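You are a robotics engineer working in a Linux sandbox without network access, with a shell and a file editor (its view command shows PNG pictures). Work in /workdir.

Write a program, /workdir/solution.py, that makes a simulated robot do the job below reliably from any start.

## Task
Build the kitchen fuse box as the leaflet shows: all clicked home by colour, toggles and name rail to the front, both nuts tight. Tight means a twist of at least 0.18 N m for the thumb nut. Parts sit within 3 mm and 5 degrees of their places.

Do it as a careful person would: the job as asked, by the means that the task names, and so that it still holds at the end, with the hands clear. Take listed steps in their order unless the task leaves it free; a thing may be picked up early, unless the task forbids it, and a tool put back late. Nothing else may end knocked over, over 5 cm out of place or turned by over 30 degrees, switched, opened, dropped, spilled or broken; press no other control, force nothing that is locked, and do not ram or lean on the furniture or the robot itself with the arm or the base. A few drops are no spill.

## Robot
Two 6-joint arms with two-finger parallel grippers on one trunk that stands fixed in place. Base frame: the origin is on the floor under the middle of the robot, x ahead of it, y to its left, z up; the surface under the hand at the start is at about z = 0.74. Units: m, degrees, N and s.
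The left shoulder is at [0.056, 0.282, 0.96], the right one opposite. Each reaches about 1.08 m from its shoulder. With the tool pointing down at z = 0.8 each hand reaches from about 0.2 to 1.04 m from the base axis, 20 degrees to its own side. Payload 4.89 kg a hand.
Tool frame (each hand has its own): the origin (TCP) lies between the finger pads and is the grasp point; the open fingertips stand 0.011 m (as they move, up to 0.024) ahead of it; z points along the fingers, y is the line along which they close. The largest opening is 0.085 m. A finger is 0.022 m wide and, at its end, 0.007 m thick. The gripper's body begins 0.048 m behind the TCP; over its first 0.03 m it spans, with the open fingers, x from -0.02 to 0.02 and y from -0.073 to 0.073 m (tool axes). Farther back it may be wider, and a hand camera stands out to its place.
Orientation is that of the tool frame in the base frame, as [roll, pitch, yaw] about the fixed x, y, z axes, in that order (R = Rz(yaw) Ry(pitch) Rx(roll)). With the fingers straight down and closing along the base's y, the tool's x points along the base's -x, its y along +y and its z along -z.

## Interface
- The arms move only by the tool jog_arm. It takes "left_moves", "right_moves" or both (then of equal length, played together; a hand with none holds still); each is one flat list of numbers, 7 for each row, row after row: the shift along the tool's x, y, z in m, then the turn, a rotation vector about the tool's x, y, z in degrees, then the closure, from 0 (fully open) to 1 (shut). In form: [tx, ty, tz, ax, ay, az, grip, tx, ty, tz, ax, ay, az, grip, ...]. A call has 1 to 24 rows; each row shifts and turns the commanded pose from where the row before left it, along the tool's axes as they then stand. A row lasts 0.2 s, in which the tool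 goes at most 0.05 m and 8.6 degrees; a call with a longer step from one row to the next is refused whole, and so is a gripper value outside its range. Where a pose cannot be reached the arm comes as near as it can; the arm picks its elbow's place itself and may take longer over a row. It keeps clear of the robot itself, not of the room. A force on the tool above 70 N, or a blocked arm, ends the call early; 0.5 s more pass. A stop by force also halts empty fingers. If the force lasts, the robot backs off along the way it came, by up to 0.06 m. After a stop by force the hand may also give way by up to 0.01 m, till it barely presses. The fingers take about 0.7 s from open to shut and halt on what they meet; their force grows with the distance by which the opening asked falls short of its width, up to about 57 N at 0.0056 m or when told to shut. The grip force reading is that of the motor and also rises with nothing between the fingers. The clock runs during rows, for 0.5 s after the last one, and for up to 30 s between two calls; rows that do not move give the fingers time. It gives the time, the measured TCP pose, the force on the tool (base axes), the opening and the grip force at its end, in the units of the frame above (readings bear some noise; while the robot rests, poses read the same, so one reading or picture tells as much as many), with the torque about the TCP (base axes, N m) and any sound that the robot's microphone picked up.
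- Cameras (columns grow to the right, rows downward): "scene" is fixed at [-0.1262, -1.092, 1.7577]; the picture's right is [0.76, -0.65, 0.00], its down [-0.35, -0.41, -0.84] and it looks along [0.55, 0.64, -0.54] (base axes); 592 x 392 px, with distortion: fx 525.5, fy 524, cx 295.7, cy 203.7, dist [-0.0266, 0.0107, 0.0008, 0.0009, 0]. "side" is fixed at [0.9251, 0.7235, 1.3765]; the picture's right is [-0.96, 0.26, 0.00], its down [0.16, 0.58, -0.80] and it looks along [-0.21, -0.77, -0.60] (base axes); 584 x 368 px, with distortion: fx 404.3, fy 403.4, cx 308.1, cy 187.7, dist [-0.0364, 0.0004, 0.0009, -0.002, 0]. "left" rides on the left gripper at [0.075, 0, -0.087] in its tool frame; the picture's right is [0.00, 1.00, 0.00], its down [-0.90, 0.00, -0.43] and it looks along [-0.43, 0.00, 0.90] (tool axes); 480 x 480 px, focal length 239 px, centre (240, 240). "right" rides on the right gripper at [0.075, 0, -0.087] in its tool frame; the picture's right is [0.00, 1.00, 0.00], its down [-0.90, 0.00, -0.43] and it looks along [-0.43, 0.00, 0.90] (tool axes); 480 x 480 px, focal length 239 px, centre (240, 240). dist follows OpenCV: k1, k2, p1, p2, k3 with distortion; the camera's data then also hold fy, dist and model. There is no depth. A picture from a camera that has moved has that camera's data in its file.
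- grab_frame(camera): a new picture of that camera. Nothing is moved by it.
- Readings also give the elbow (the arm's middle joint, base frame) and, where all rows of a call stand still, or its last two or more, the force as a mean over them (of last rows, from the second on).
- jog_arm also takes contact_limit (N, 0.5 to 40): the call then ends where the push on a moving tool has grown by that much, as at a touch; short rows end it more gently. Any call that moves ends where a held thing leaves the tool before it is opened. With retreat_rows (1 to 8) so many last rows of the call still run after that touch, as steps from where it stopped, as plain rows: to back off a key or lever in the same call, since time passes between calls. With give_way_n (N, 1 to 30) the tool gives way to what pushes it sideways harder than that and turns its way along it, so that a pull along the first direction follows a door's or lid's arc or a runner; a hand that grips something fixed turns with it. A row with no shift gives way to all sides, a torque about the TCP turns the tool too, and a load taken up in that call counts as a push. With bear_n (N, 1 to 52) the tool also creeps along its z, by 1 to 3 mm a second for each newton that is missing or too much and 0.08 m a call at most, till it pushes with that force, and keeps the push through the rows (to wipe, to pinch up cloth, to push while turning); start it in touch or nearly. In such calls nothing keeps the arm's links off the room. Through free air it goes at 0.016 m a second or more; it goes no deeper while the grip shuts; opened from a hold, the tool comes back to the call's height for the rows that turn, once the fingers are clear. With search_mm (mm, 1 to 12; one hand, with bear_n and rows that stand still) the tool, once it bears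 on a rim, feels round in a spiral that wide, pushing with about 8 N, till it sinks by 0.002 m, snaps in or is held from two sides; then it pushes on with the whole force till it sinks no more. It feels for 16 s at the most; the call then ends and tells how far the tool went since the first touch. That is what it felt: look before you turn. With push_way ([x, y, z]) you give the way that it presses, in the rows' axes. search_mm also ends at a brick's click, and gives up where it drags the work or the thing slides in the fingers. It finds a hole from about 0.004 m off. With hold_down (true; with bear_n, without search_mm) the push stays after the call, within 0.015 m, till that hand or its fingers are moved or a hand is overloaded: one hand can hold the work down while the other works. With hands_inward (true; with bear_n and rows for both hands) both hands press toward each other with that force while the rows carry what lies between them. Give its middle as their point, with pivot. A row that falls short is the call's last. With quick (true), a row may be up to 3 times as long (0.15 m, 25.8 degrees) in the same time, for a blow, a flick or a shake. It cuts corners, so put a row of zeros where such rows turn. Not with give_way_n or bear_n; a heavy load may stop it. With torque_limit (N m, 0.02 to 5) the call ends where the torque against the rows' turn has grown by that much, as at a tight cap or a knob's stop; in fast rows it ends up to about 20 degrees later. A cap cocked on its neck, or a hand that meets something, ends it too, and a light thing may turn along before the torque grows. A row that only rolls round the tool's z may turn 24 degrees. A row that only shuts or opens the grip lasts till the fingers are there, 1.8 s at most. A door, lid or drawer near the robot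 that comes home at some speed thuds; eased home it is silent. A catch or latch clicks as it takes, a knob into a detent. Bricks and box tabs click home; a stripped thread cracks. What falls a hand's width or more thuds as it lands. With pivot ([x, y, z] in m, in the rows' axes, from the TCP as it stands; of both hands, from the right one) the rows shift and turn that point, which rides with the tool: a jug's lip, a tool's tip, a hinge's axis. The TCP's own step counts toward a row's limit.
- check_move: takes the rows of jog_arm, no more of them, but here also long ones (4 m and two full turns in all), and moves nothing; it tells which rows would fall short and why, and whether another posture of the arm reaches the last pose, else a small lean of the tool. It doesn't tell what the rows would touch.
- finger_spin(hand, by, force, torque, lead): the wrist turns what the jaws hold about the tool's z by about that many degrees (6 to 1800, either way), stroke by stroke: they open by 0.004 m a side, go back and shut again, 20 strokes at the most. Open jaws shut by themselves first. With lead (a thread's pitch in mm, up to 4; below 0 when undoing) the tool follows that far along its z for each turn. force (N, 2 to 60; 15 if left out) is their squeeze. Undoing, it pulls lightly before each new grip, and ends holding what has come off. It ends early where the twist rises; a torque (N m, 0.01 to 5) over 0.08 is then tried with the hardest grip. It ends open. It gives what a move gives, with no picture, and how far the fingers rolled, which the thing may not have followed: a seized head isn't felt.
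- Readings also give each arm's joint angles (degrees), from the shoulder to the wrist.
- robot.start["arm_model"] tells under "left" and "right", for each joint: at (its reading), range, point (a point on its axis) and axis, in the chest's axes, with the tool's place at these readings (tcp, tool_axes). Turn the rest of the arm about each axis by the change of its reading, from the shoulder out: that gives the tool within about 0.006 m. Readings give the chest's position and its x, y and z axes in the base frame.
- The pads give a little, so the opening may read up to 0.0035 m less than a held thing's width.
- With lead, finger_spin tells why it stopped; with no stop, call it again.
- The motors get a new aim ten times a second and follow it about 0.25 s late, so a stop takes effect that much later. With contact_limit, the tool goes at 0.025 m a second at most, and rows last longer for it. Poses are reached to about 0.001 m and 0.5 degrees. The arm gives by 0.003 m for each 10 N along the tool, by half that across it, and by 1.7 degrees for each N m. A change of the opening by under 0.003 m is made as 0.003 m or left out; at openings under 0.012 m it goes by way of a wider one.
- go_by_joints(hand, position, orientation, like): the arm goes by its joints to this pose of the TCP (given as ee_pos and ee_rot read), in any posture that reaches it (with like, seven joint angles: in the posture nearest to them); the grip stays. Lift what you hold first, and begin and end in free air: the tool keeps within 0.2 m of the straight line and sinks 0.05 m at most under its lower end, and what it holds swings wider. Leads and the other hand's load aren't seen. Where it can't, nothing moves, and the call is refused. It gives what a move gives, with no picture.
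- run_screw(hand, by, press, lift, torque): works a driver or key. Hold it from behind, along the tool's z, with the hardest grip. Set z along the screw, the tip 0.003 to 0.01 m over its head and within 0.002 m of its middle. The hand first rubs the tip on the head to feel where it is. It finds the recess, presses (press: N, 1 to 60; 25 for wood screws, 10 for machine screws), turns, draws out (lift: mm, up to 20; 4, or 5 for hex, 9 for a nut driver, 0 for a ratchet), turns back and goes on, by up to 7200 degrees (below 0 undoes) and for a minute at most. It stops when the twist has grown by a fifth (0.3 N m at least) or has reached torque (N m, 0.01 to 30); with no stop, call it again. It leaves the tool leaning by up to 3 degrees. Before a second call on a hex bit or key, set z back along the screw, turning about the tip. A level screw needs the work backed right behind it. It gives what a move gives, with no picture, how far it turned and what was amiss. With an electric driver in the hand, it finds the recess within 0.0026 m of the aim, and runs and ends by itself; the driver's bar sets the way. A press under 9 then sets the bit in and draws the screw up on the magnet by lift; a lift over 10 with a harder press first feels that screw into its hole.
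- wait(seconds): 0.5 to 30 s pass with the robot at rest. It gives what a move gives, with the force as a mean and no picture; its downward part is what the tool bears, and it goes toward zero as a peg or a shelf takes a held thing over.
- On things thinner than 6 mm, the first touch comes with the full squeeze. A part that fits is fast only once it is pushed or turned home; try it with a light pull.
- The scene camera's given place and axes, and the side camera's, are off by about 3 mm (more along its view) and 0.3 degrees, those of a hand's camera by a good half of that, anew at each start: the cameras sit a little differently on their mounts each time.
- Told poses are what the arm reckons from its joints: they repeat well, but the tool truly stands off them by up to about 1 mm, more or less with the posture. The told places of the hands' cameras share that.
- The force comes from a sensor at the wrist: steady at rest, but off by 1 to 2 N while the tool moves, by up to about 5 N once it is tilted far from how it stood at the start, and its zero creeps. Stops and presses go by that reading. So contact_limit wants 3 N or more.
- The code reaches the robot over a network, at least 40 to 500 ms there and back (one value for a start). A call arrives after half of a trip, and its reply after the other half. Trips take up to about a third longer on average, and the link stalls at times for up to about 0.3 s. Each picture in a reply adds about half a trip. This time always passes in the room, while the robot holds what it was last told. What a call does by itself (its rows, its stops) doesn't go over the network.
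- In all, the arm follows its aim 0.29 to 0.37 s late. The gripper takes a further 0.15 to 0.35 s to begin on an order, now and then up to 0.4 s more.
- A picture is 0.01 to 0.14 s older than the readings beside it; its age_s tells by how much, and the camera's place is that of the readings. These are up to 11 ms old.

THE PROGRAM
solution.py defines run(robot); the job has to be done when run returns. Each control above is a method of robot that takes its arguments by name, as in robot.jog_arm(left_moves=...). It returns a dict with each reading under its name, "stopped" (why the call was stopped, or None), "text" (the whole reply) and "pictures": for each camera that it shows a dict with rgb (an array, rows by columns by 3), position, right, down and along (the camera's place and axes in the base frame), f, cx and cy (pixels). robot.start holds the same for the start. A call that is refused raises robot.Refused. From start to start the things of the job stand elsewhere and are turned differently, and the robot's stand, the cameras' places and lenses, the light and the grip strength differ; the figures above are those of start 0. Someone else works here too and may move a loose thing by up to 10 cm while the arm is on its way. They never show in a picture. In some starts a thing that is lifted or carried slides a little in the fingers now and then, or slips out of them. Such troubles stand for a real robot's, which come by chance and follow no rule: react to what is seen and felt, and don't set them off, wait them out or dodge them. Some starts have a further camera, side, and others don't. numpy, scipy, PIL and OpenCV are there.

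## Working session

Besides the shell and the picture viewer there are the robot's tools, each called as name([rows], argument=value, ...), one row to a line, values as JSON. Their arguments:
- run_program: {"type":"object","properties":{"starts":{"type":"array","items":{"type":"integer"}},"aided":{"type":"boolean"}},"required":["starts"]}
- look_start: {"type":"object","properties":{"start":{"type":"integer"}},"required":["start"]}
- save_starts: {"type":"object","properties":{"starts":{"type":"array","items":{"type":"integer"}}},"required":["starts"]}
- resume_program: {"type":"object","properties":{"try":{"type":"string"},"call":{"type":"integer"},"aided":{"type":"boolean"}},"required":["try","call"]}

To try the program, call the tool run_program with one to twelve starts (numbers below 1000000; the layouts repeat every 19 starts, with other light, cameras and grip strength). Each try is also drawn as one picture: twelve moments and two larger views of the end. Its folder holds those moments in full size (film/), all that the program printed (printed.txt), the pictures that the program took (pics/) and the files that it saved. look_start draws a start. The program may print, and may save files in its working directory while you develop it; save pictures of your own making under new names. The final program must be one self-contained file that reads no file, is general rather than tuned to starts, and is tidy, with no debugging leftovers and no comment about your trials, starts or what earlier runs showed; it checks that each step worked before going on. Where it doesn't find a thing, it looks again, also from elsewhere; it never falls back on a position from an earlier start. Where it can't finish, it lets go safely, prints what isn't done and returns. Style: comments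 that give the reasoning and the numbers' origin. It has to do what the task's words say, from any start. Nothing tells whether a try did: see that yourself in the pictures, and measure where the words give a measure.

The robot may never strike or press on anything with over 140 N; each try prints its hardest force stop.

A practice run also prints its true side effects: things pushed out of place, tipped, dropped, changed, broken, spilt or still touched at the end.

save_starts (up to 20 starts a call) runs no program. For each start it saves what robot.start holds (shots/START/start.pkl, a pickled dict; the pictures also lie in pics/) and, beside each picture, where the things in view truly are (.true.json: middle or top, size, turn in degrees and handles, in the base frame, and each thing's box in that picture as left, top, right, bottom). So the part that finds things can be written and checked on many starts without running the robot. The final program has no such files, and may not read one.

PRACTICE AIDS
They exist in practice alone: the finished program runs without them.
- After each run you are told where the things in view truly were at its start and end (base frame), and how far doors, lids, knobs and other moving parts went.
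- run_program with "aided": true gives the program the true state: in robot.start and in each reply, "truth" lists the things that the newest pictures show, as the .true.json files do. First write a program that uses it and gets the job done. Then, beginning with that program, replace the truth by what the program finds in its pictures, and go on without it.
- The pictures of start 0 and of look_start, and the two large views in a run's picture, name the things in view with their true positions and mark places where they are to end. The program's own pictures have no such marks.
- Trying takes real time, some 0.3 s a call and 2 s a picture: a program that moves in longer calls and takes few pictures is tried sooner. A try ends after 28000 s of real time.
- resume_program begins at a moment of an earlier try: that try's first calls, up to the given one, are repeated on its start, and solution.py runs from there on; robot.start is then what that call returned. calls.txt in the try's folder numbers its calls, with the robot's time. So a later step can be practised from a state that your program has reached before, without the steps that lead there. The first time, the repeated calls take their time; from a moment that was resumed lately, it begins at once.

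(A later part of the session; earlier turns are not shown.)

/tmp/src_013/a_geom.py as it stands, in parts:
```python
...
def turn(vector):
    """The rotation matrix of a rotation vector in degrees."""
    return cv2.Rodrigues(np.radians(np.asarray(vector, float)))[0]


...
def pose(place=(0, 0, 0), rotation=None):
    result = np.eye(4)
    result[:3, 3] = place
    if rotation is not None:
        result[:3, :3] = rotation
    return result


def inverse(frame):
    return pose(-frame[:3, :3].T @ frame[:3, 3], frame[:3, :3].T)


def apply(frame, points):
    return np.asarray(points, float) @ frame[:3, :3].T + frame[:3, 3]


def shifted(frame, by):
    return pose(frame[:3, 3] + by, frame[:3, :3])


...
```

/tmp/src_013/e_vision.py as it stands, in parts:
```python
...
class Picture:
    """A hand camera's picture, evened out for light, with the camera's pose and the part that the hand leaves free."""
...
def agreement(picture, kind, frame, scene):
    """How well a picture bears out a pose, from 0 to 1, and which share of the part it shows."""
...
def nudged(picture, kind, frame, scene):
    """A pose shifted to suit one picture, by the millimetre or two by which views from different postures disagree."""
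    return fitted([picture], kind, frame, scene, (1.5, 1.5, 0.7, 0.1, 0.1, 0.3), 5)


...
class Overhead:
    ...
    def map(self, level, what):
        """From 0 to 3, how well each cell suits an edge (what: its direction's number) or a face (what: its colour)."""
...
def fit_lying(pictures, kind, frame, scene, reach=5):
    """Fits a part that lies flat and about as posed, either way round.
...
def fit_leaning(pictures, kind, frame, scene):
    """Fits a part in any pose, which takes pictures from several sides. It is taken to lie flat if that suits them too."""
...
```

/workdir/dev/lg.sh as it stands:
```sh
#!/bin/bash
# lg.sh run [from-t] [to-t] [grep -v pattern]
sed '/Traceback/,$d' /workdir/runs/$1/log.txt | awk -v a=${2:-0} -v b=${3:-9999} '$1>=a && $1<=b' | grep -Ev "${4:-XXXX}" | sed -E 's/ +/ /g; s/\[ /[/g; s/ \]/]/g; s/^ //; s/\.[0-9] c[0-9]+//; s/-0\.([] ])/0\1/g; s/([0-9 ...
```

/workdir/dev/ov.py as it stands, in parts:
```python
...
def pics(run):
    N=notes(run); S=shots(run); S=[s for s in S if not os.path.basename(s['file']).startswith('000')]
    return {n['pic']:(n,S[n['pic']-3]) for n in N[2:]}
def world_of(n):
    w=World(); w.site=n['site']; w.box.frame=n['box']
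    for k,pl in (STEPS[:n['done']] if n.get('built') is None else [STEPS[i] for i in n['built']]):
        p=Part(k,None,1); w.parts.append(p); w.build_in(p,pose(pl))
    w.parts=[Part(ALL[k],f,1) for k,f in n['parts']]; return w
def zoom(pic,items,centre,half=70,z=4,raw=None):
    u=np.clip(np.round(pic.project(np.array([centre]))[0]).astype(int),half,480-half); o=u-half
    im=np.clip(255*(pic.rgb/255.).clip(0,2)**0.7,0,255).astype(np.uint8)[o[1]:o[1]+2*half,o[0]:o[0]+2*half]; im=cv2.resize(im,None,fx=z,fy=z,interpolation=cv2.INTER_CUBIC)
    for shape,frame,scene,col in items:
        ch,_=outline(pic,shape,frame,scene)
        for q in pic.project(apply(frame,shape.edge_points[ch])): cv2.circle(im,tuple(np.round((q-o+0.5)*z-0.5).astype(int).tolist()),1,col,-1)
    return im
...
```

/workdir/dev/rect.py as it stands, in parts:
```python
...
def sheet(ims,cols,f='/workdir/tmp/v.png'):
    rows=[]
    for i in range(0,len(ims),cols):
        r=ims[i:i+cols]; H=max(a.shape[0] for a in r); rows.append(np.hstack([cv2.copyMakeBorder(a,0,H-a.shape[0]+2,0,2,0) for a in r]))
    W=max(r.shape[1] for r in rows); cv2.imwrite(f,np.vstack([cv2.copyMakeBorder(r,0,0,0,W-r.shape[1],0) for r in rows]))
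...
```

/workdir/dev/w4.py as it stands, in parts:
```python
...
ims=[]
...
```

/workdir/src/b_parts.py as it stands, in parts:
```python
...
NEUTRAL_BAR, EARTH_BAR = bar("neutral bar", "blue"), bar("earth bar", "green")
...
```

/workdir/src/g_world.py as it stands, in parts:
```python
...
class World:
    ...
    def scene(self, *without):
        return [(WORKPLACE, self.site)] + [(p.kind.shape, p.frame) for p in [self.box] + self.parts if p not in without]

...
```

```bash
cd /workdir; dev/lg.sh 014_start212 150 365 'carry|regrip|stroke|press|review|box ' | cut -c1-200 | grep -E "true-est|held|touch|plan"; cat dev/ov.py; ls runs/014_start212/pics | head -5
```

```text
171 pic 22 right true-est [-0.87 0.3 -0.2] tilt 1
171 held 0.56 other 0.55 moved [-1.1 -0.2 -0.5] [-1.0 -0.3 -0.9] [0.3 -0.86 0.0]
180 pic 23 right true-est [-0.95 0.02 0.1] tilt 1
180 held 0.49 other 0.51 moved [0.5 -0.1 -0.1] [-0.43 0.39 0.8] [-0.39 0.1 -0.0]
192 plan blue breaker right seat (0, 0) cost 20 tests 48/842 room 6.0 6.0 zone 0 lean 0 0 w 45.0 61 55 tip [8 0 46.5]
222 plan blue breaker right seat (0, 0) cost 22 tests 64/1014 room 6.0 6.0 zone 0 lean 0 0 w 45.0 61 55 tip [8 0 46.5]
269 pic 31 right true-est [-1.7 -0.0 -1.5] tilt 2
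269 held 0.53 other 0.54 moved [-2.3 -0.7 -1.0] [-2.1 -1.0 -2.0] [1.0 -1.8 -0.0]
272 touch 27.5 [0.9 0.4 3.9]
273 touch 27.6 [1.3 -0.2 2.2]
292 plan blue breaker right seat (0, 0) cost 28 tests 12/1592 room 6.0 3.0 zone 0 lean 0 0 w 45.0 61 55 tip [4 0 48]
314 pic 37 right true-est [-1.8 -0.7 -2.7] tilt 2
314 held 0.30 other 0.52 moved [-0.3 -0.4 -0.5] [-2.3 -1.2 -3.0] [1.3 -1.42 0.0]
316 touch 29.0 [1.3 0 3.8]
317 touch 28.9 [0.7 0.4 1.9]
339 plan blue breaker right seat (0, 0) cost 29 tests 48/1596 room 6.0 6.0 zone 0 lean 0 0 w 45.0 61 55 tip [8 0 48]
361 pic 43 right true-est [-1.74 0.0 -3.2] tilt 2
361 held 0.34 other 0.54 moved [-0.52 0.0 -0.4] [-2.6 -0.7 -3.4] [0.7 -2.1 -0.0]
363 touch 29.4 [1 0.2 4.4]
364 touch 29.7 [1.4 0.2 2.3]
# ov.py run pic[,pic..] kind : overlay of the believed pose on the pictures (note taken BEFORE the fit of that picture; 'n' uses next note)
from p1 import *
ALL={k.name:k for k in KIND.values()}
def notes(run):
    out=[]; f=open(f'/workdir/runs/{run}/notes.pkl','rb')
    while True:
        try: out.append(pickle.load(f))
        except EOFError: return out
def pics(run):
    N=notes(run); S=shots(run); S=[s for s in S if not os.path.basename(s['file']).startswith('000')]
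    return {n['pic']:(n,S[n['pic']-3]) for n in N[2:]}
def world_of(n):
    w=World(); w.site=n['site']; w.box.frame=n['box']
    for k,pl in (STEPS[:n['done']] if n.get('built') is None else [STEPS[i] for i in n['built']]):
        p=Part(k,None,1); w.parts.append(p); w.build_in(p,pose(pl))
    w.parts=[Part(ALL[k],f,1) for k,f in n['parts']]; return w
def zoom(pic,items,centre,half=70,z=4,raw=None):
    u=np.clip(np.round(pic.project(np.array([centre]))[0]).astype(int),half,480-half); o=u-half
    im=np.clip(255*(pic.rgb/255.).clip(0,2)**0.7,0,255).astype(np.uint8)[o[1]:o[1]+2*half,o[0]:o[0]+2*half]; im=cv2.resize(im,None,fx=z,fy=z,interpolation=cv2.INTER_CUBIC)
    for shape,frame,scene,col in items:
        ch,_=outline(pic,shape,frame,scene)
        for q in pic.project(apply(frame,shape.edge_points[ch])): cv2.circle(im,tuple(np.round((q-o+0.5)*z-0.5).astype(int).tolist()),1,col,-1)
    return im
def true_of(n,kind,near):
    c=[np.array(t['centre'])*1000 for t in n['truth'] or [] if KIND.get(t['name']) is kind]
    return min(c,key=lambda c:np.linalg.norm(c-near)) if c else None
if __name__=='__main__':
    ims=[]
    for spec in sys.argv[1:]:
        run,k,name=spec.split(':'); n,s=pics(run)[int(k)]; w=world_of(n); pic=Picture(s,n['mount'],n['opening'])
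        cand=[p for p in w.parts if p.kind.name.startswith(name)]; part=min(cand,key=lambda p:np.linalg.norm(p.frame[:3,3]-pic.tool[:3,3])); scene=w.scene(part)
        mid=apply(part.frame,part.kind.shape.middle); t=true_of(n,part.kind,mid)
        if n['load']: res=fit_held(pic,part.kind,part.frame,scene)
        else: res=fit_lying(pic,part.kind,part.frame,scene,7)
        tight=judged(pic,part.kind,fit(pic,part.kind.shape,part.frame,scene,(8,8,.7,.4,.4,8),7),scene)
        print(spec,'prior',t-mid,'res %.2f'%res[0],t-apply(res[2],part.kind.shape.middle),'tight %.2f'%tight[0],t-apply(tight[2],part.kind.shape.middle),np.array(data.LAST['judged'].last))
        ims.append(zoom(pic,[(part.kind.shape,tight[2],scene,(255,0,255))],mid))
    sheet(ims,3)
000_left.json
000_left.png
000_right.json
000_right.png
000_scene.json
```

```bash
cd /workdir/dev; export OMP_NUM_THREADS=1 OPENBLAS_NUM_THREADS=1; cat w4.py w2.py | head -70; cat v2.py data.py | head -80; grep -n "pic \|inspect\|TROUBLE" ../runs/014_start216/log.txt | awk '$2>160 && $2<280' | tr -s ' ' | cut -c1-60 | tr '\n' ';'
```

```text
# why is a part missed: w4.py run:firstpic:x:y:kind
from ov import *
data.LAST["log"]=lambda *a:None
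ims=[]
for spec in sys.argv[1:]:
    run,k0,x,y,name=spec.split(':'); P=pics(run); ks=range(int(k0),int(k0)+4); n=P[ks[0]][0]; w=world_of(n); place=apply(w.site,(float(x),float(y),0))[:2]
    kind=next(k for nm,k in ALL.items() if nm.startswith(name)); pc=[Picture(P[k][1],P[k][0]['mount'],P[k][0]['opening']) for k in ks]; w.review(pc[0])
    T=[np.array(t['centre'])*1000 for k in ks for t in P[k][0]['truth'] if KIND.get(t['name']) is kind]
    T=[c for c in T if all(np.linalg.norm(apply(p.frame,kind.shape.middle)-c)>8 for p in w.at_hand(kind))]; c=min(T,key=lambda c:np.linalg.norm(c[:2]-place))
    ov=Overhead(pc[0],place-170,place+170,w.scene()); F=(-5,25,75); scene=w.scene(); print(spec,apply(inverse(w.site),c).round()); best=None
    for leaning in (False,True):
        st=range(len(kind.rests),len(kind.stances)) if leaning else range(len(kind.rests))
        M=sorted([m for fl in F[:3-leaning] for s in st for m in ov.matches(kind,s,w.needed[kind]+2,fl)],key=lambda m:-m[0])
        d=[np.linalg.norm((apply(f,kind.shape.middle)-c)[:2]) for s,f in M]
        print('  top %.2f'%M[0][0],'near ranks',[(i,round(M[i][0],2),round(d[i]),round(np.degrees(np.arccos(M[i][1][2,2])))) for i in range(len(M)) if d[i]<12][:4])
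        for i,f in enumerate(w.guesses(ov,kind,st,F[:3-leaning],16 if leaning else 10)):
            d0=np.linalg.norm(apply(f,kind.shape.middle)-c)
            if d0<25:
                r=fit_leaning(pc,kind,f,scene); sup=apart(r.frame,rested(pc[0],kind,r.frame,scene))[0]
                print('   g%d d%.0f tilt %.0f -> %.2f sh %.2f d%.0f tilt %.0f sup %.0f'%(i,d0,np.degrees(np.arccos(f[2,2])),r.score,r.share,np.linalg.norm(apply(r.frame,kind.shape.middle)-c),np.degrees(np.arccos(min(1,r.frame[2,2]))),sup),[o.kind.name for o in w.parts if clash(Part(kind,r.frame,0),o)])
                if best is None or r.score>best.score: best=r
    hf=30 if kind is NUT else 120 if kind is COVER else 60
    ims+=[zoom(p,[(kind.shape,best.frame,scene,(255,0,255))] if best else [],c,half=hf,z=120/hf) for p in pc[:2]]
sheet(ims,4)
# replay the survey pictures of a run with the present code
from ov import *
data.LAST["log"]=lambda *a:None
for run in sys.argv[1:]:
    P=pics(run); w=World(); t=time.time(); out=run; L=int(run.split('start')[1])%19
    ks=[k for k in sorted(P) if not P[k][0]['load'] and P[k][0]['opening']>84 and P[k][0]['t']<32][:4]
    pc=[Picture(P[k][1],P[k][0]['mount'],85) for k in ks]
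    w.find_box(pc[0]); w.site=w.box.frame; out+=f' box {w.box.score:.2f} {w.box.frame[:2,3]-BOX[L]}'
    for p in pc[1:]:
        w.search(p,w.parts,usual=True); out+=f' m{sum(w.missing().values())}'
    T=[(KIND[t['name']],np.array(t['centre'])*1000) for t in truth_of(L) if t['name'] in KIND]
    for p in w.parts:
        d=min(np.linalg.norm(apply(p.frame,p.kind.shape.middle)-c) for k,c in T if k is p.kind)
        if d>4 or p.score<SURE: out+=f' [{p.kind.name} {p.score:.2f} d{d:.0f}]'
    print(out,[k.name for k in w.missing()],len(w.leads),[[apply(inverse(w.site),(*q,0))[:2] for q in w.likely_places(k)] for k in w.missing()],'%.0fs'%(time.time()-t),flush=True)
from data import *
import time,sys
globals().update(load('[a-e]_*.py')); np.set_printoptions(precision=1,suppress=True,linewidth=170)
KIND={'fuse box cover':COVER,'earth leakage switch':SWITCH,'hob breaker':BREAKERS['yellow'],'appliance breaker':BREAKERS['blue'],'socket breaker':BREAKERS['grey'],'light breaker':BREAKERS['red'],'neutral bar':NEUTRAL_BAR,'earth bar':EARTH_BAR,'comb busbar':BUSBAR,'thumb nut':NUT,'fuse box base':BASE}
def truths(s):
    T=[(KIND[t['name']],np.array(t['centre'])*1000) for t in truth_of(s%19) if t['name'] in KIND and t['name']!='fuse box base']
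    return T+[(BASE,np.array([*BOX[s%19],800.]))]
def draw(pic,items):
    im=np.clip(255*(pic.rgb/255.).clip(0,2)**0.7,0,255).astype(np.uint8); im=cv2.resize(im,None,fx=2,fy=2,interpolation=cv2.INTER_CUBIC)
    for kind,frame,scene,txt in items:
        ch,_=outline(pic,kind.shape,frame,scene)
        for u in pic.project(apply(frame,kind.shape.edge_points[ch])): cv2.circle(im,tuple(np.round(u*2+0.5).astype(int).tolist()),0,(255,0,255),-1)
        cv2.putText(im,txt,tuple(np.round(pic.project(apply(frame,kind.shape.middle)[None])[0]*2).astype(int).tolist()),0,0.5,(255,255,0),1)
    return im
if __name__=='__main__':
  rows=[]
  for s in map(int,sys.argv[1].split(',')):
    S=shots(f'007_start{s}'); M={p['side']:find_mount(p) for p in S[:2]}; T=truths(s); B=pose((*BOX[s%19],750.8),turn(-90*Z))
    for k in map(int,sys.argv[2].split(',')):
        p=S[k]; t=time.time(); pic=Picture(p,M[p['side']],85); c=apply(B,[(-410,-250,0),(410,215,0)]); o=Overhead(pic,c.min(0),c.max(0),750.8); items=[]; tm=0
        for kind in dict.fromkeys(KIND.values()):
            scene=[(WORKPLACE,B)]+([] if kind is BASE else [(BASE.shape,B)])
            for r in range({SWITCH:3,NEUTRAL_BAR:2,EARTH_BAR:2}.get(kind,1)):
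                t0=time.time(); ms=o.matches(kind,r,4); tm+=time.time()-t0
                for cs,fr in ms:
                    if cs<0.5: continue
                    best=None
                    for flip in(0,180):
                        f=rested(pic,kind,turned(fr,flip*Z,apply(fr,kind.shape.middle)),scene); res=fit_lying(pic,kind,f,scene); agreement(pic,kind.shape,res[2],scene)
                        if best is None or res[0]>best[0]: best=(*res,getattr(agreement,'last',(0,0)),flip)
                    sc,sh,f,ec,flip=best; mid=apply(f,kind.shape.middle); d=min((mid-c for kk,c in T if kk is kind),key=np.linalg.norm)
                    rows.append((s,k,kind.name,r,cs,sc,sh,*ec,np.linalg.norm(d),flip))
                    if len(sys.argv)>3 and (sc>0.4 or np.linalg.norm(d)<12): print(f'{s} {k} {kind.name[:14]:14s} r{r} coarse {cs:.2f} score {sc:.2f} e {ec[0]:.2f} c {ec[1]:.2f} share {sh:.2f} flip {flip}',d if np.linalg.norm(d)<30 else 'FALSE')
                    if sc>0.5: items.append((kind,f,scene,f'{sc:.2f}'))
        if len(sys.argv)>3: print('time',time.time()-t,tm)
  pickle.dump(rows,open('/workdir/tmp/rows.pkl','wb'))
  sheet([draw(pic,items)[:640]],1)
import glob,json,pickle,cv2,numpy as np,os,re
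from mock import truth_of
BOX={int(k):v for k,v in json.load(open('/workdir/dev/box.json')).items()}
def shot(f):
    f=os.path.splitext(f)[0]; d=json.load(open(f+'.json')); d={k:(np.array(v) if isinstance(v,list) else v) for k,v in d.items()}
    d['rgb']=cv2.imread(f+'.png')[...,::-1].copy(); d['side']='left' if f.endswith('left') else 'right'; d['file']=f; return d
def shots(run): return [shot(f) for f in sorted(glob.glob(f'/workdir/runs/{run}/pics/*.png')) if re.search('left|right',os.path.basename(f))]
SURVEYS=sorted(int(d.split('start')[1]) for d in glob.glob('/workdir/runs/007_*'))
def sheet(ims,cols,scale=1,name='/workdir/tmp/v.png'):
    ims=[cv2.resize(np.ascontiguousarray(i),None,fx=scale,fy=scale,interpolation=cv2.INTER_AREA if scale<1 else cv2.INTER_CUBIC) for i in ims]
    h=max(i.shape[0] for i in ims); w=max(i.shape[1] for i in ims); out=np.zeros((h*-(-len(ims)//cols),w*cols,3),np.uint8)
    for k,i in enumerate(ims): out[k//cols*h:k//cols*h+i.shape[0],k%cols*w:k%cols*w+i.shape[1]]=i
    cv2.imwrite(name,out[...,::-1])
def load(pattern='[a-z]_*.py'):
    g={'log':lambda *a:None,'__name__':'builtins'}
    for f in sorted(glob.glob('/workdir/src/'+pattern)): exec(compile(open(f).read(),f,'exec'),g)
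    class G(dict): pass
    global LAST; LAST=g
    return {k:v for k,v in g.items() if not k.startswith('__')}
68: 161.2 c68 TROUBLE the earth bar has left the fingers;69: 165.2 c71 pic 18 left;70: 167.5 c73 pic 19 left;71: 169.8 c75 pic 20 left;72: 172.1 c77 pic 21 left;73: 172.1 c77 inspect [-67.11 -66.58] 4;76: 200.9 c79 pic 22 left;78: 200.9 c79 TROUBLE things round the earth bar are not as ;80: 205.4 c81 pic 23 left;83: 213.9 c84 TROUBLE the fingers have missed the earth bar;84: 216.7 c87 pic 24 left;85: 218.6 c89 pic 25 left;86: 220.9 c91 pic 26 left;87: 223.1 c93 pic 27 left;88: 223.1 c93 inspect [-26.87 41.72] 4;92: 249.2 c95 pic 28 left;96: 257.1 c97 TROUBLE the fingers have missed the earth bar;97: 262.9 c102 pic 29 left;98: 265.0 c104 pic 30 left;99: 267.3 c106 pic 31 left;100: 269.4 c108 pic 32 left;101: 269.4 c108 inspect [-44.89 38.13] 4;
```

```bash
cd /workdir/dev; export OMP_NUM_THREADS=1 OPENBLAS_NUM_THREADS=1; cat > z1.py <<'E'
# z1.py run pics x y z [half]: crops round a box-frame point, with believed parts overlaid
from ov import *
run=sys.argv[1]; P=pics(run); ims=[]; half=int(sys.argv[6]) if len(sys.argv)>6 else 70
for k in eval(sys.argv[2]):
    n,s=P[k]; w=world_of(n); pic=Picture(s,n['mount'],n['opening']); c=apply(w.site,tuple(map(float,sys.argv[3:6])))
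    print(k,[(t['name'],apply(inverse(w.site),np.array(t['centre'])*1000).round(1),t['tilt'],t['yaw']) for t in n['truth'] or [] if np.linalg.norm(np.array(t['centre'])*1000-c)<70 and 'base' not in t['name'] and 'board' not in t['name']])
    ims.append(zoom(pic,[(p.kind.shape,p.frame,w.scene(p),(255,0,255)) for p in w.parts if np.linalg.norm(p.frame[:3,3]-c)<110],c,half,150/half))
sheet(ims,4)
E
python z1.py 014_start216 "[18,19,22,23,24,25,28,29]" -40 38 35
```

```text
18 [('neutral bar', array([-45.1,  59.5,  37.3]), 0, -90.0), ('earth bar', array([-27.1,  36.5,  33.3]), 90, -89.0)]
19 [('neutral bar', array([-45.1,  59.5,  37.3]), 0, -90.0), ('earth bar', array([-27.1,  36.5,  33.3]), 90, -89.0)]
22 [('neutral bar', array([-45.1,  59.5,  37.3]), 0, -90.0), ('earth bar', array([-27.1,  36.5,  33.3]), 90, -89.0)]
23 [('neutral bar', array([-45.1,  59.5,  37.3]), 0, -90.0), ('earth bar', array([-27.1,  36.5,  33.3]), 90, -89.0)]
24 [('neutral bar', array([-50.1,  59.5,  37.3]), 0, -89.0), ('earth bar', array([-46.1,  32.5,  33.3]), 90, -87.0)]
25 [('neutral bar', array([-50.1,  59.5,  37.3]), 0, -89.0), ('earth bar', array([-46.1,  32.5,  33.3]), 90, -87.0)]
28 [('neutral bar', array([-50.1,  59.5,  37.3]), 0, -89.0), ('earth bar', array([-46.1,  32.5,  33.3]), 90, -87.0)]
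29 [('neutral bar', array([-66.1,  55.5,  37.3]), 0, -88.0), ('earth bar', array([-61.1,  28.5,  33.3]), 90, -85.0)]
```

View /workdir/tmp/v.png

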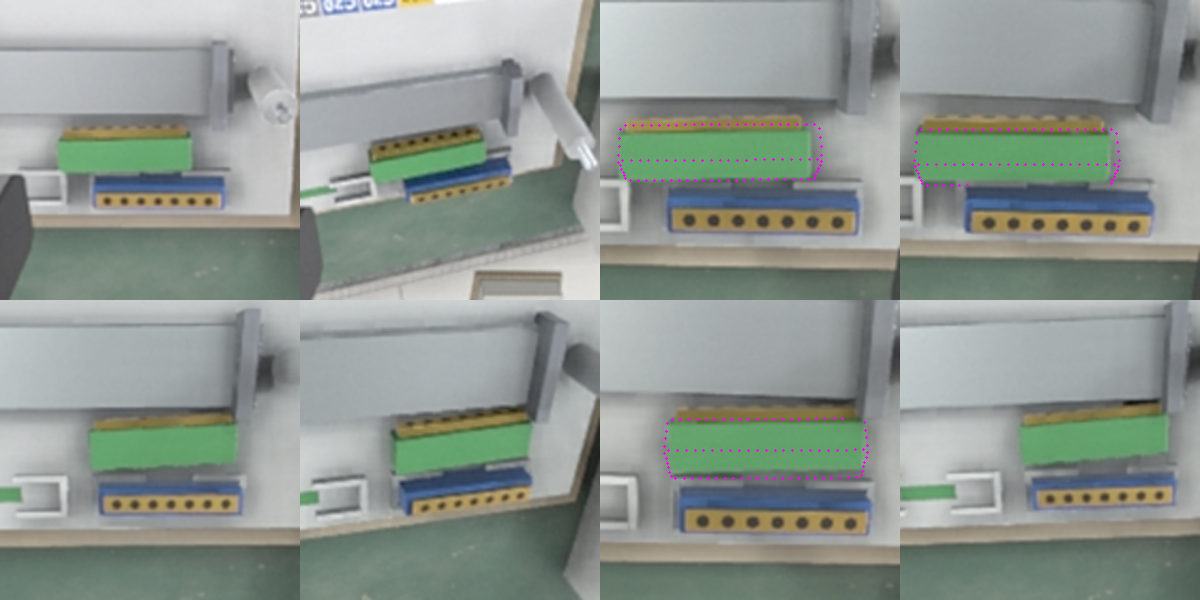

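```bash
cd /workdir/dev; export OMP_NUM_THREADS=1 OPENBLAS_NUM_THREADS=1; python w4.py 014_start216:18:-67:-66:earth\ bar 014_start216:24:-27:42:earth\ bar; cat > z2.py <<'E'
from ov import *
data.LAST["log"]=lambda *a:None
run='014_start216'; P=pics(run); ks=range(18,22); n=P[18][0]; w=world_of(n); pc=[Picture(P[k][1],P[k][0]['mount'],P[k][0]['opening']) for k in ks]
k=EARTH_BAR; f=pose(rotation=turn(91*X)); f=w.site@shifted(f,np.array([-27.1,36.5,32.5])-apply(f,k.shape.middle)); sc=w.scene(); ims=[]
r=fit_lying(pc,k,f,sc); print(r.score,apply(inverse(w.site)@r.frame,k.shape.middle),[agreement(p,k,r.frame,sc) for p in pc],[nudged(p,k,r.frame,sc)[0] for p in pc])
for p in pc: ims.append(zoom(p,[(k.shape,nudged(p,k,r.frame,sc).frame,sc,(255,0,255))],apply(f,k.shape.middle),45,3.3))
r=fit_leaning(pc,k,f,sc); print(r.score,r.frame[2,:3])
sheet(ims,4)
E
python z2.py
```

```text
014_start216:18:-67:-66:earth bar [-27.  37.  33.]
  top 0.96 near ranks [(0, np.float64(0.96), 11, 180), (1, np.float64(0.92), 0, 180), (2, np.float64(0.92), 11, 90), (3, np.float64(0.86), 1, 90)]
   g0 d4 tilt 180 -> 0.51 sh 0.96 d5 tilt 165 sup 8 []
   g1 d1 tilt 90 -> 0.54 sh 1.00 d1 tilt 90 sup 0 []
   g6 d4 tilt 0 -> 0.15 sh 1.00 d38 tilt 9 sup 26 []
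   g7 d20 tilt 180 -> 0.36 sh 0.62 d33 tilt 165 sup 19 []
   g8 d18 tilt 90 -> 0.42 sh 0.98 d16 tilt 90 sup 0 []
   g9 d18 tilt 180 -> 0.21 sh 0.96 d22 tilt 167 sup 3 []
  top 0.97 near ranks [(1, np.float64(0.97), 11, 151), (2, np.float64(0.95), 10, 167), (4, np.float64(0.95), 11, 153), (6, np.float64(0.93), 11, 165)]
   g0 d7 tilt 163 -> 0.46 sh 0.97 d4 tilt 163 sup 8 []
   g1 d9 tilt 167 -> 0.55 sh 1.00 d13 tilt 169 sup 9 []
   g2 d8 tilt 109 -> 0.54 sh 1.00 d1 tilt 90 sup 0 []
   g3 d8 tilt 85 -> 0.54 sh 1.00 d1 tilt 90 sup 0 []
   g4 d9 tilt 106 -> 0.21 sh 0.99 d17 tilt 104 sup 1 []
   g5 d18 tilt 144 -> 0.38 sh 0.97 d3 tilt 154 sup 12 []
   g6 d6 tilt 90 -> 0.54 sh 1.00 d1 tilt 90 sup 0 []
   g8 d8 tilt 143 -> 0.60 sh 1.00 d6 tilt 143 sup 0 []
   g10 d18 tilt 145 -> 0.48 sh 0.97 d3 tilt 156 sup 10 []
014_start216:24:-27:42:earth bar [-46.  33.  33.]
  top 1.00 near ranks [(0, np.float64(1.0), 7, 180), (1, np.float64(0.96), 2, 180), (2, np.float64(0.87), 4, 90), (3, np.float64(0.84), 2, 90)]
   g0 d5 tilt 180 -> 0.50 sh 0.99 d4 tilt 180 sup 0 []
   g1 d1 tilt 90 -> 0.57 sh 0.98 d1 tilt 93 sup 1 []
   g4 d5 tilt 0 -> 0.09 sh 1.00 d32 tilt 6 sup 13 []
   g8 d16 tilt 90 -> 0.28 sh 0.93 d17 tilt 74 sup 15 []
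   g9 d17 tilt 180 -> 0.26 sh 0.99 d11 tilt 175 sup 4 []
  top 1.00 near ranks [(0, np.float64(1.0), 5, 161), (1, np.float64(1.0), 7, 165), (2, np.float64(0.98), 5, 144), (3, np.float64(0.98), 4, 154)]
   g0 d11 tilt 161 -> 0.49 sh 0.99 d4 tilt 180 sup 0 []
   g1 d7 tilt 165 -> 0.50 sh 0.99 d4 tilt 180 sup 0 []
   g2 d18 tilt 144 -> 0.50 sh 0.99 d4 tilt 180 sup 0 []
   g3 d6 tilt 90 -> 0.56 sh 0.98 d1 tilt 91 sup 0 []
   g4 d8 tilt 85 -> 0.54 sh 0.98 d1 tilt 96 sup 1 []
   g5 d20 tilt 92 -> 0.27 sh 0.98 d20 tilt 95 sup 3 []
   g6 d18 tilt 138 -> 0.24 sh 1.00 d13 tilt 142 sup 4 []
   g8 d10 tilt 144 -> 0.63 sh 0.99 d6 tilt 130 sup 3 []
   g10 d9 tilt 143 -> 0.63 sh 0.99 d6 tilt 130 sup 3 []
   g11 d15 tilt 108 -> 0.51 sh 0.98 d1 tilt 90 sup 0 []
   g12 d6 tilt 113 -> 0.56 sh 0.98 d1 tilt 100 sup 1 []
   g14 d12 tilt 106 -> 0.53 sh 0.99 d7 tilt 122 sup 3 []
   g15 d4 tilt 136 -> 0.51 sh 0.98 d1 tilt 90 sup 0 []
0.5134192930970713 [-25.7  36.2  33.4] [(np.float64(0.42031934618975547), 1.0), (np.float64(0.6110237984521266), 1.0), (np.float64(0.5858104309702903), 1.0), (np.float64(0.4365235967761132), 1.0)] [np.float64(0.4717502659595669), np.float64(0.6368260103016078), np.float64(0.5883244712426607), np.float64(0.47890277146051063)]
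0.5443758904991673 [-0.  1. -0.]
```

View /workdir/tmp/v.png

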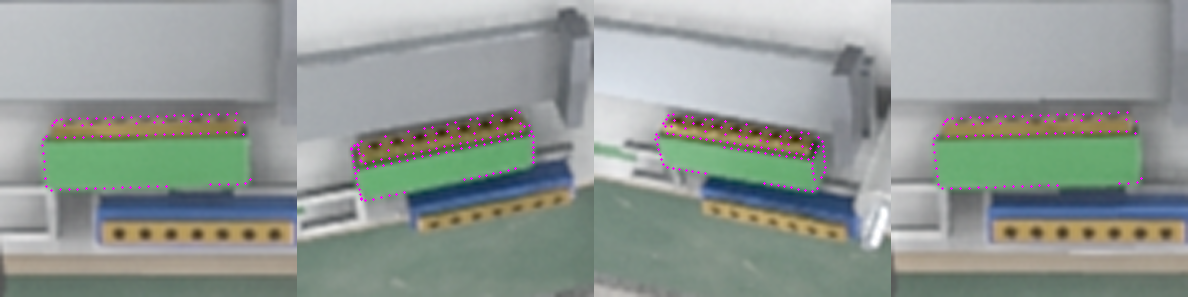

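```bash
cd /workdir; dev/lg.sh 014_start225 30 150 'pic |box |held |carry|regrip|stroke|press' | cut -c1-200 | head -40; echo; dev/lg.sh 014_start223 30 700 'pic |box |held |carry|regrip|stroke|press' | cut -c1-170 | head -90
```

```text
35 found earth leakage switch 0.8 [-70.0 -141.87 17.5] up [1 0 0]
47 inspect [-69.2 -135.9] 4
47 found earth leakage switch 0.8 [-69.8 -142.08 17.8] up [1 0 0]
47 plan busbar right seat (0, 0) cost 23 tests 6/450 room 6.0 6.0 zone 0 lean 0 0 w 7.0 23 17 tip [0 -9.5 15]
59 review thumb nut 0.60 1.0 [-1.32 1.9 0.0] [-0.0 -0.01 0]
59 review thumb nut 0.61 1.0 [-1.27 1.71 0.0] [-0.0 -0.02 0]
59 review busbar 0.80 0.9 [-0.93 0.82 0.0] [0.04 0 0.0]
64 shut 6.8 [0.4 -0.16 0.4]
65 DROP busbar [-210 -210 20.3]
71 TROUBLE the busbar has left the fingers
82 inspect [-159.5 -210.0] 4
82 found busbar 0.5 [-230.5 -263.0 -8.1] up [0 0 1]
82 found busbar 0.5 [-230.5 -263.1 -8.1] up [0 0 1]
82 plan busbar right seat (0, 0) cost 23 tests 6/462 room 6.0 6.0 zone 0 lean 0 0 w 7.0 23 17 tip [0 -9.5 15]
116 review busbar 0.52 0.9 [-0.88 0.8 -0.0] [0.01 0.03 179.9]
116 TROUBLE things round the busbar are not as they were seen
116 plan busbar right seat (0, 0) cost 27 tests 4/468 room 6.0 6.0 zone 0 lean 0 0 w 7.0 23 17 tip [0 -9.5 15]
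118 review busbar 0.60 0.9 [-0.07 0.9 -0.0] [0.0 -0.03 179.6]
118 TROUBLE things round the busbar are not as they were seen
118 plan busbar right seat (0, 0) cost 21 tests 4/460 room 6.0 6.0 zone 0 lean 0 0 w 7.0 23 17 tip [0 -9.5 15]
121 review busbar 0.52 0.9 [-0.0 -0.86 0.0] [0 0.0 -179.5]
121 TROUBLE things round the busbar are not as they were seen
121 plan busbar right seat (0, 0) cost 27 tests 4/468 room 6.0 6.0 zone 0 lean 0 0 w 7.0 23 17 tip [0 -9.5 15]
123 review busbar 0.60 0.9 [0.44 1.1 -0.0] [0 -0.04 179.5]
123 TROUBLE things round the busbar are not as they were seen
123 plan busbar right seat (0, 0) cost 21 tests 4/460 room 6.0 6.0 zone 0 lean 0 0 w 7.0 23 17 tip [0 -9.5 15]
126 review busbar 0.54 0.9 [-0.7 -0.3 -0.0] [0 0 -179.4]
126 TROUBLE things round the busbar are not as they were seen
126 plan busbar right seat (0, 0) cost 27 tests 4/468 room 6.0 6.0 zone 0 lean 0 0 w 7.0 23 17 tip [0 -9.5 15]
128 review busbar 0.68 0.9 [1.1 -1.3 0.0] [-0.01 0 179.2]
128 TROUBLE things round the busbar are not as they were seen
128 plan busbar right seat (0, 0) cost 21 tests 4/462 room 6.0 6.0 zone 0 lean 0 0 w 7.0 23 17 tip [0 -9.5 15]
130 review busbar 0.53 0.9 [-1.14 1.5 -0.0] [0 0 -179.2]
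130 TROUBLE things round the busbar are not as they were seen
130 plan busbar right seat (0, 0) cost 27 tests 4/468 room 6.0 6.0 zone 0 lean 0 0 w 7.0 23 17 tip [0 -9.5 15]
132 review busbar 0.60 0.9 [0.4 -0.57 0.0] [0 0 179.3]
132 TROUBLE things round the busbar are not as they were seen
132 plan busbar right seat (0, 0) cost 21 tests 4/462 room 6.0 6.0 zone 0 lean 0 0 w 7.0 23 17 tip [0 -9.5 15]
135 review busbar 0.53 0.9 [-0.55 1.0 -0.0] [0 0 -179.3]
135 TROUBLE things round the busbar are not as they were seen

32 found cover 0.8 [-278.22 89.91 36.6] up [0 0 1]
32 found busbar 0.7 [-316.3 -79.4 23.1] up [0 0 1]
32 plan busbar left seat (0, 0) cost 23 tests 6/270 room 6.0 6.0 zone 0 lean 0 0 w 7.0 23 17 tip [0 -9.5 15]
37 review thumb nut 0.63 1.0 [-0.78 2.09 0.0] [-0.0 -0.02 0]
37 review thumb nut 0.58 1.0 [-1.08 2.11 0.0] [-0.0 -0.02 0]
37 review busbar 0.85 0.9 [0.39 0.37 0.0] [0 0 -0.0]
42 shut 7.3 [0.1 0.03 0.6]
44 DROP busbar [-281.6 -132.93 37.1]
48 TROUBLE the busbar has left the fingers
60 inspect [-270.0 -149.3] 4
60 found busbar 0.6 [-314.7 -131.6 3.1] up [-0.01 0.16 0.9]
60 found busbar 0.6 [-314.7 -131.6 3.1] up [-0.01 0.16 0.9]
60 plan busbar left seat (0, 0) cost 27 tests 6/328 room 5.4 6.0 zone 0 lean 9 0 w 7.0 23 17 tip [0 -9.5 15]
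93 review busbar 0.49 0.9 [0.17 0.31 0.7] [1.4 -0.12 0.8]
98 touch 4.3 [-0.1 -0.3 0.8]
99 touch 4.3 [-0.5 -0.3 0.5]
99 TROUBLE something is in the way of the fingers
115 inspect [-314.7 -133.5] 4
115 found busbar 0.5 [-314.1 -131.77 3.3] up [0 0.14 0.9]
115 found busbar 0.5 [-314.1 -131.79 3.2] up [0 0.14 0.9]
115 plan busbar left seat (0, 0) cost 28 tests 6/320 room 6.0 6.0 zone 0 lean 8 0 w 7.0 23 17 tip [0 -9.5 15]
150 review busbar 0.38 0.9 [0.93 0.41 0.3] [0.1 -1.02 0.1]
155 touch 4.6 [-0.6 -1 0.6]
156 touch 4.6 [-0.5 -0.1 0]
156 TROUBLE something is in the way of the fingers
171 inspect [-314.4 -133.1] 4
171 found busbar 0.5 [-314.3 -132.07 3.9] up [0 0.14 0.9]
171 found busbar 0.5 [-314.3 -132.07 3.9] up [0 0.14 0.9]
171 plan busbar left seat (0, 0) cost 36 tests 12/320 room 6.0 6.0 zone 0 lean 8 0 w 7.0 23 17 tip [-4 -9.5 15]
205 review busbar 0.42 0.9 [1 0.6 0.3] [0.2 -0.99 0.1]
211 touch 3.7 [-0.8 -0.5 0.8]
212 touch 3.7 [-0.8 -0.3 0.1]
212 TROUBLE something is in the way of the fingers
227 inspect [-314.8 -133.3] 4
227 found busbar 0.5 [-314.3 -131.92 3.5] up [0 0.14 0.9]
227 found busbar 0.5 [-314.3 -131.92 3.5] up [0 0.14 0.9]
227 plan busbar left seat (0, 0) cost 48 tests 2/320 room 4.0 3.5 zone 0 lean 8 0 w 7.0 23 17 tip [0 -9.5 13.5]
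261 review busbar 0.44 0.9 [1 0.09 0.9] [0.0 -2.9 -0.1]
267 touch 5.0 [0.1 -0.7 0.5]
268 touch 4.9 [-0.6 -0.1 -0.3]
268 TROUBLE something is in the way of the fingers
283 inspect [-314.3 -133.5] 4
283 found busbar 0.5 [-314.5 -132.15 2.8] up [0 0.25 0.9]
283 found busbar 0.5 [-314.5 -132.15 2.8] up [0 0.25 0.9]
283 plan busbar left seat (0, 0) cost 49 tests 6/340 room 5.7 6.0 zone 0 lean 15 0 w 7.0 23 17 tip [0 -9.5 15]
313 review busbar 0.52 0.9 [-2.6 0.14 0.9] [-0.72 2.68 0.1]
320 shut 2.0 [-0.6 -0.08 1.8]
320 TROUBLE the fingers have missed the busbar
333 inspect [-314.7 -136.3] 4
333 found busbar 0.6 [-315.7 -139.73 11.0] up [0 -0.65 0.7]
333 plan busbar left seat (0, 0) cost 52 tests 2/240 room 4.0 3.5 zone 0 lean 41 0 w 7.0 23 17 tip [4 -9.5 13.5]
364 review busbar 0.23 0.9 [-0.5 -0.36 0.5] [-0.2 -0.6 -0.1]
364 TROUBLE things round the busbar are not as they were seen
379 inspect [-315.7 -140.9] 4
403 found busbar 0.6 [-316.6 -143.48 6.9] up [0 0.35 0.9]
403 plan busbar left seat (0, 0) cost 59 tests 5/216 room 3.8 6.0 zone 0 lean 21 0 w 7.0 16 17 tip [-8 -9.5 16.5]
408 review busbar 0.40 0.9 [0.9 -0.7 -0.0] [-0.01 0 0.0]
414 shut 0.0 [-0.2 -1.01 1.0]
414 TROUBLE the fingers have missed the busbar
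427 inspect [-315.9 -140.4] 4
450 found busbar 0.6 [-313.5 -143.87 6.9] up [0 0.35 0.9]
450 plan busbar left seat (0, 0) cost 58 tests 3/218 room 2.4 6.0 zone 0 lean 21 0 w 7.0 16 17 tip [0 -9.5 15]
454 review busbar 0.45 0.8 [1.57 5.12 0.0] [0.01 0 0.0]
461 shut 0.0 [-0.2 -0.98 1.3]
461 TROUBLE the fingers have missed the busbar
473 inspect [-318.6 -140.2] 4
502 found busbar 0.6 [-317.0 -143.84 6.9] up [0 0.35 0.9]
502 plan busbar left seat (0, 0) cost 51 tests 3/216 room 3.8 6.0 zone 0 lean 21 0 w 7.0 16 17 tip [0 -9.5 16.5]
507 review busbar 0.41 0.8 [1.25 1.6 -0.0] [-0.01 0 0]
514 shut 0.0 [-0.2 -0.88 0.0]
514 TROUBLE the fingers have missed the busbar
528 inspect [-318.6 -140.5] 4
528 found busbar 0.5 [-315.6 -141.26 0.7] up [0 0.59 0.8]
528 found busbar 0.5 [-315.6 -141.26 0.7] up [0 0.59 0.8]
528 plan busbar right seat (0, 0) cost 97 tests 3/202 room 1.6 6.0 zone 0 lean 36 0 w 7.0 16 17 tip [0 -9.5 16.5]
565 review busbar 0.53 0.8 [-1.5 -1.8 -3.1] [101.7 -2.3 -148.0]
565 TROUBLE things round the busbar are not as they were seen
565 plan busbar right seat (0, 0) cost 56 tests 4/438 room 6.0 6.0 zone 0 lean 33 0 w 7.0 23 17 tip [0 -9.5 16.5]
573 review busbar 0.45 0.9 [-1.1 1.5 -1.4] [0.56 2.52 0.4]
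579 shut 0.0 [-0.8 0.01 4.9]
579 TROUBLE the fingers have missed the busbar
601 inspect [-315.3 -141.4] 4
601 found busbar 0.6 [-315.7 -140.0 -2.0] up [-0.0 -0.42 0.9]
601 found busbar 0.6 [-315.2 -140.0 -3.1] up [0.0 -0.5 0.8]
601 plan busbar left seat (0, 0) cost 59 tests 2/438 room 4.0 6.0 zone 0 lean 30 0 w 7.0 23 17 tip [0 -9.5 16.5]
632 review busbar 0.40 0.8 [0.05 1.3 -0.1] [0.65 8.66 0.3]
632 TROUBLE things round the busbar are not as they were seen
632 plan busbar left seat (0, 0) cost 58 tests 2/410 room 2.3 6.0 zone 0 lean 21 0 w 7.0 23 17 tip [0 -9.5 16.5]
635 review busbar 0.49 0.8 [2.07 0.27 0.6] [-0.6 -7.1 -0.0]
635 TROUBLE things round the busbar are not as they were seen
```

```bash
cd /workdir/dev; export OMP_NUM_THREADS=1 OPENBLAS_NUM_THREADS=1; grep -h "pic \|inspect" ../runs/014_start225/log.txt | awk '$1>60 && $1<125' | tr -s ' ' | cut -c1-30 | tr '\n' ';'; echo; grep -h "pic \|inspect" ../runs/014_start223/log.txt | awk '$1>45 && $1<125' | tr -s ' ' | cut -c1-30 | tr '\n' ';'; echo; python z1.py 014_start225 "[12,13,14,15,16,17]" -230 -263 -5 75; cp ../tmp/v.png ../tmp/v1.png; python z1.py 014_start223 "[8,9,10,11,12]" -315 -133 3 75;  python -c "
import cv2,numpy as np
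a=cv2.imread('/workdir/tmp/v1.png');b=cv2.imread('/workdir/tmp/v.png');cv2.imwrite('/workdir/tmp/v.png',np.vstack([a,b]))"
```

```text
 75.8 c30 pic 14 right; 77.9 c32 pic 15 right; 79.9 c34 pic 16 right; 82.6 c36 pic 17 right; 82.6 c36 inspect [-159.52 -21; 116.4 c38 pic 18 right; 118.9 c40 pic 19 right; 121.3 c42 pic 20 right; 123.7 c44 pic 21 right;
 53.0 c20 pic 8 left; 55.4 c22 pic 9 left; 57.8 c24 pic 10 left; 60.6 c26 pic 11 left; 60.6 c26 inspect [-270.09 -14; 93.5 c28 pic 12 left; 107.2 c35 pic 13 left; 109.5 c37 pic 14 left; 112.0 c39 pic 15 left; 115.8 c41 pic 16 left; 115.8 c41 inspect [-314.72 -1;
12 []
13 []
14 [('comb busbar', array([-230.2, -264.8,   -3.7]), 155, -74.0)]
15 [('comb busbar', array([-230.2, -264.8,   -3.7]), 155, -74.0)]
16 [('comb busbar', array([-230.2, -264.8,   -3.7]), 155, -74.0)]
17 [('comb busbar', array([-230.2, -264.8,   -3.7]), 155, -74.0)]
8 [('comb busbar', array([-313.4, -134.1,    6.3]), 147, -90.0)]
9 [('comb busbar', array([-313.4, -134.1,    6.3]), 147, -90.0)]
10 [('comb busbar', array([-313.4, -134.1,    6.3]), 147, -90.0)]
11 [('comb busbar', array([-313.4, -134.1,    6.3]), 147, -90.0)]
12 [('comb busbar', array([-313.4, -134.1,    6.3]), 147, -90.0)]
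```

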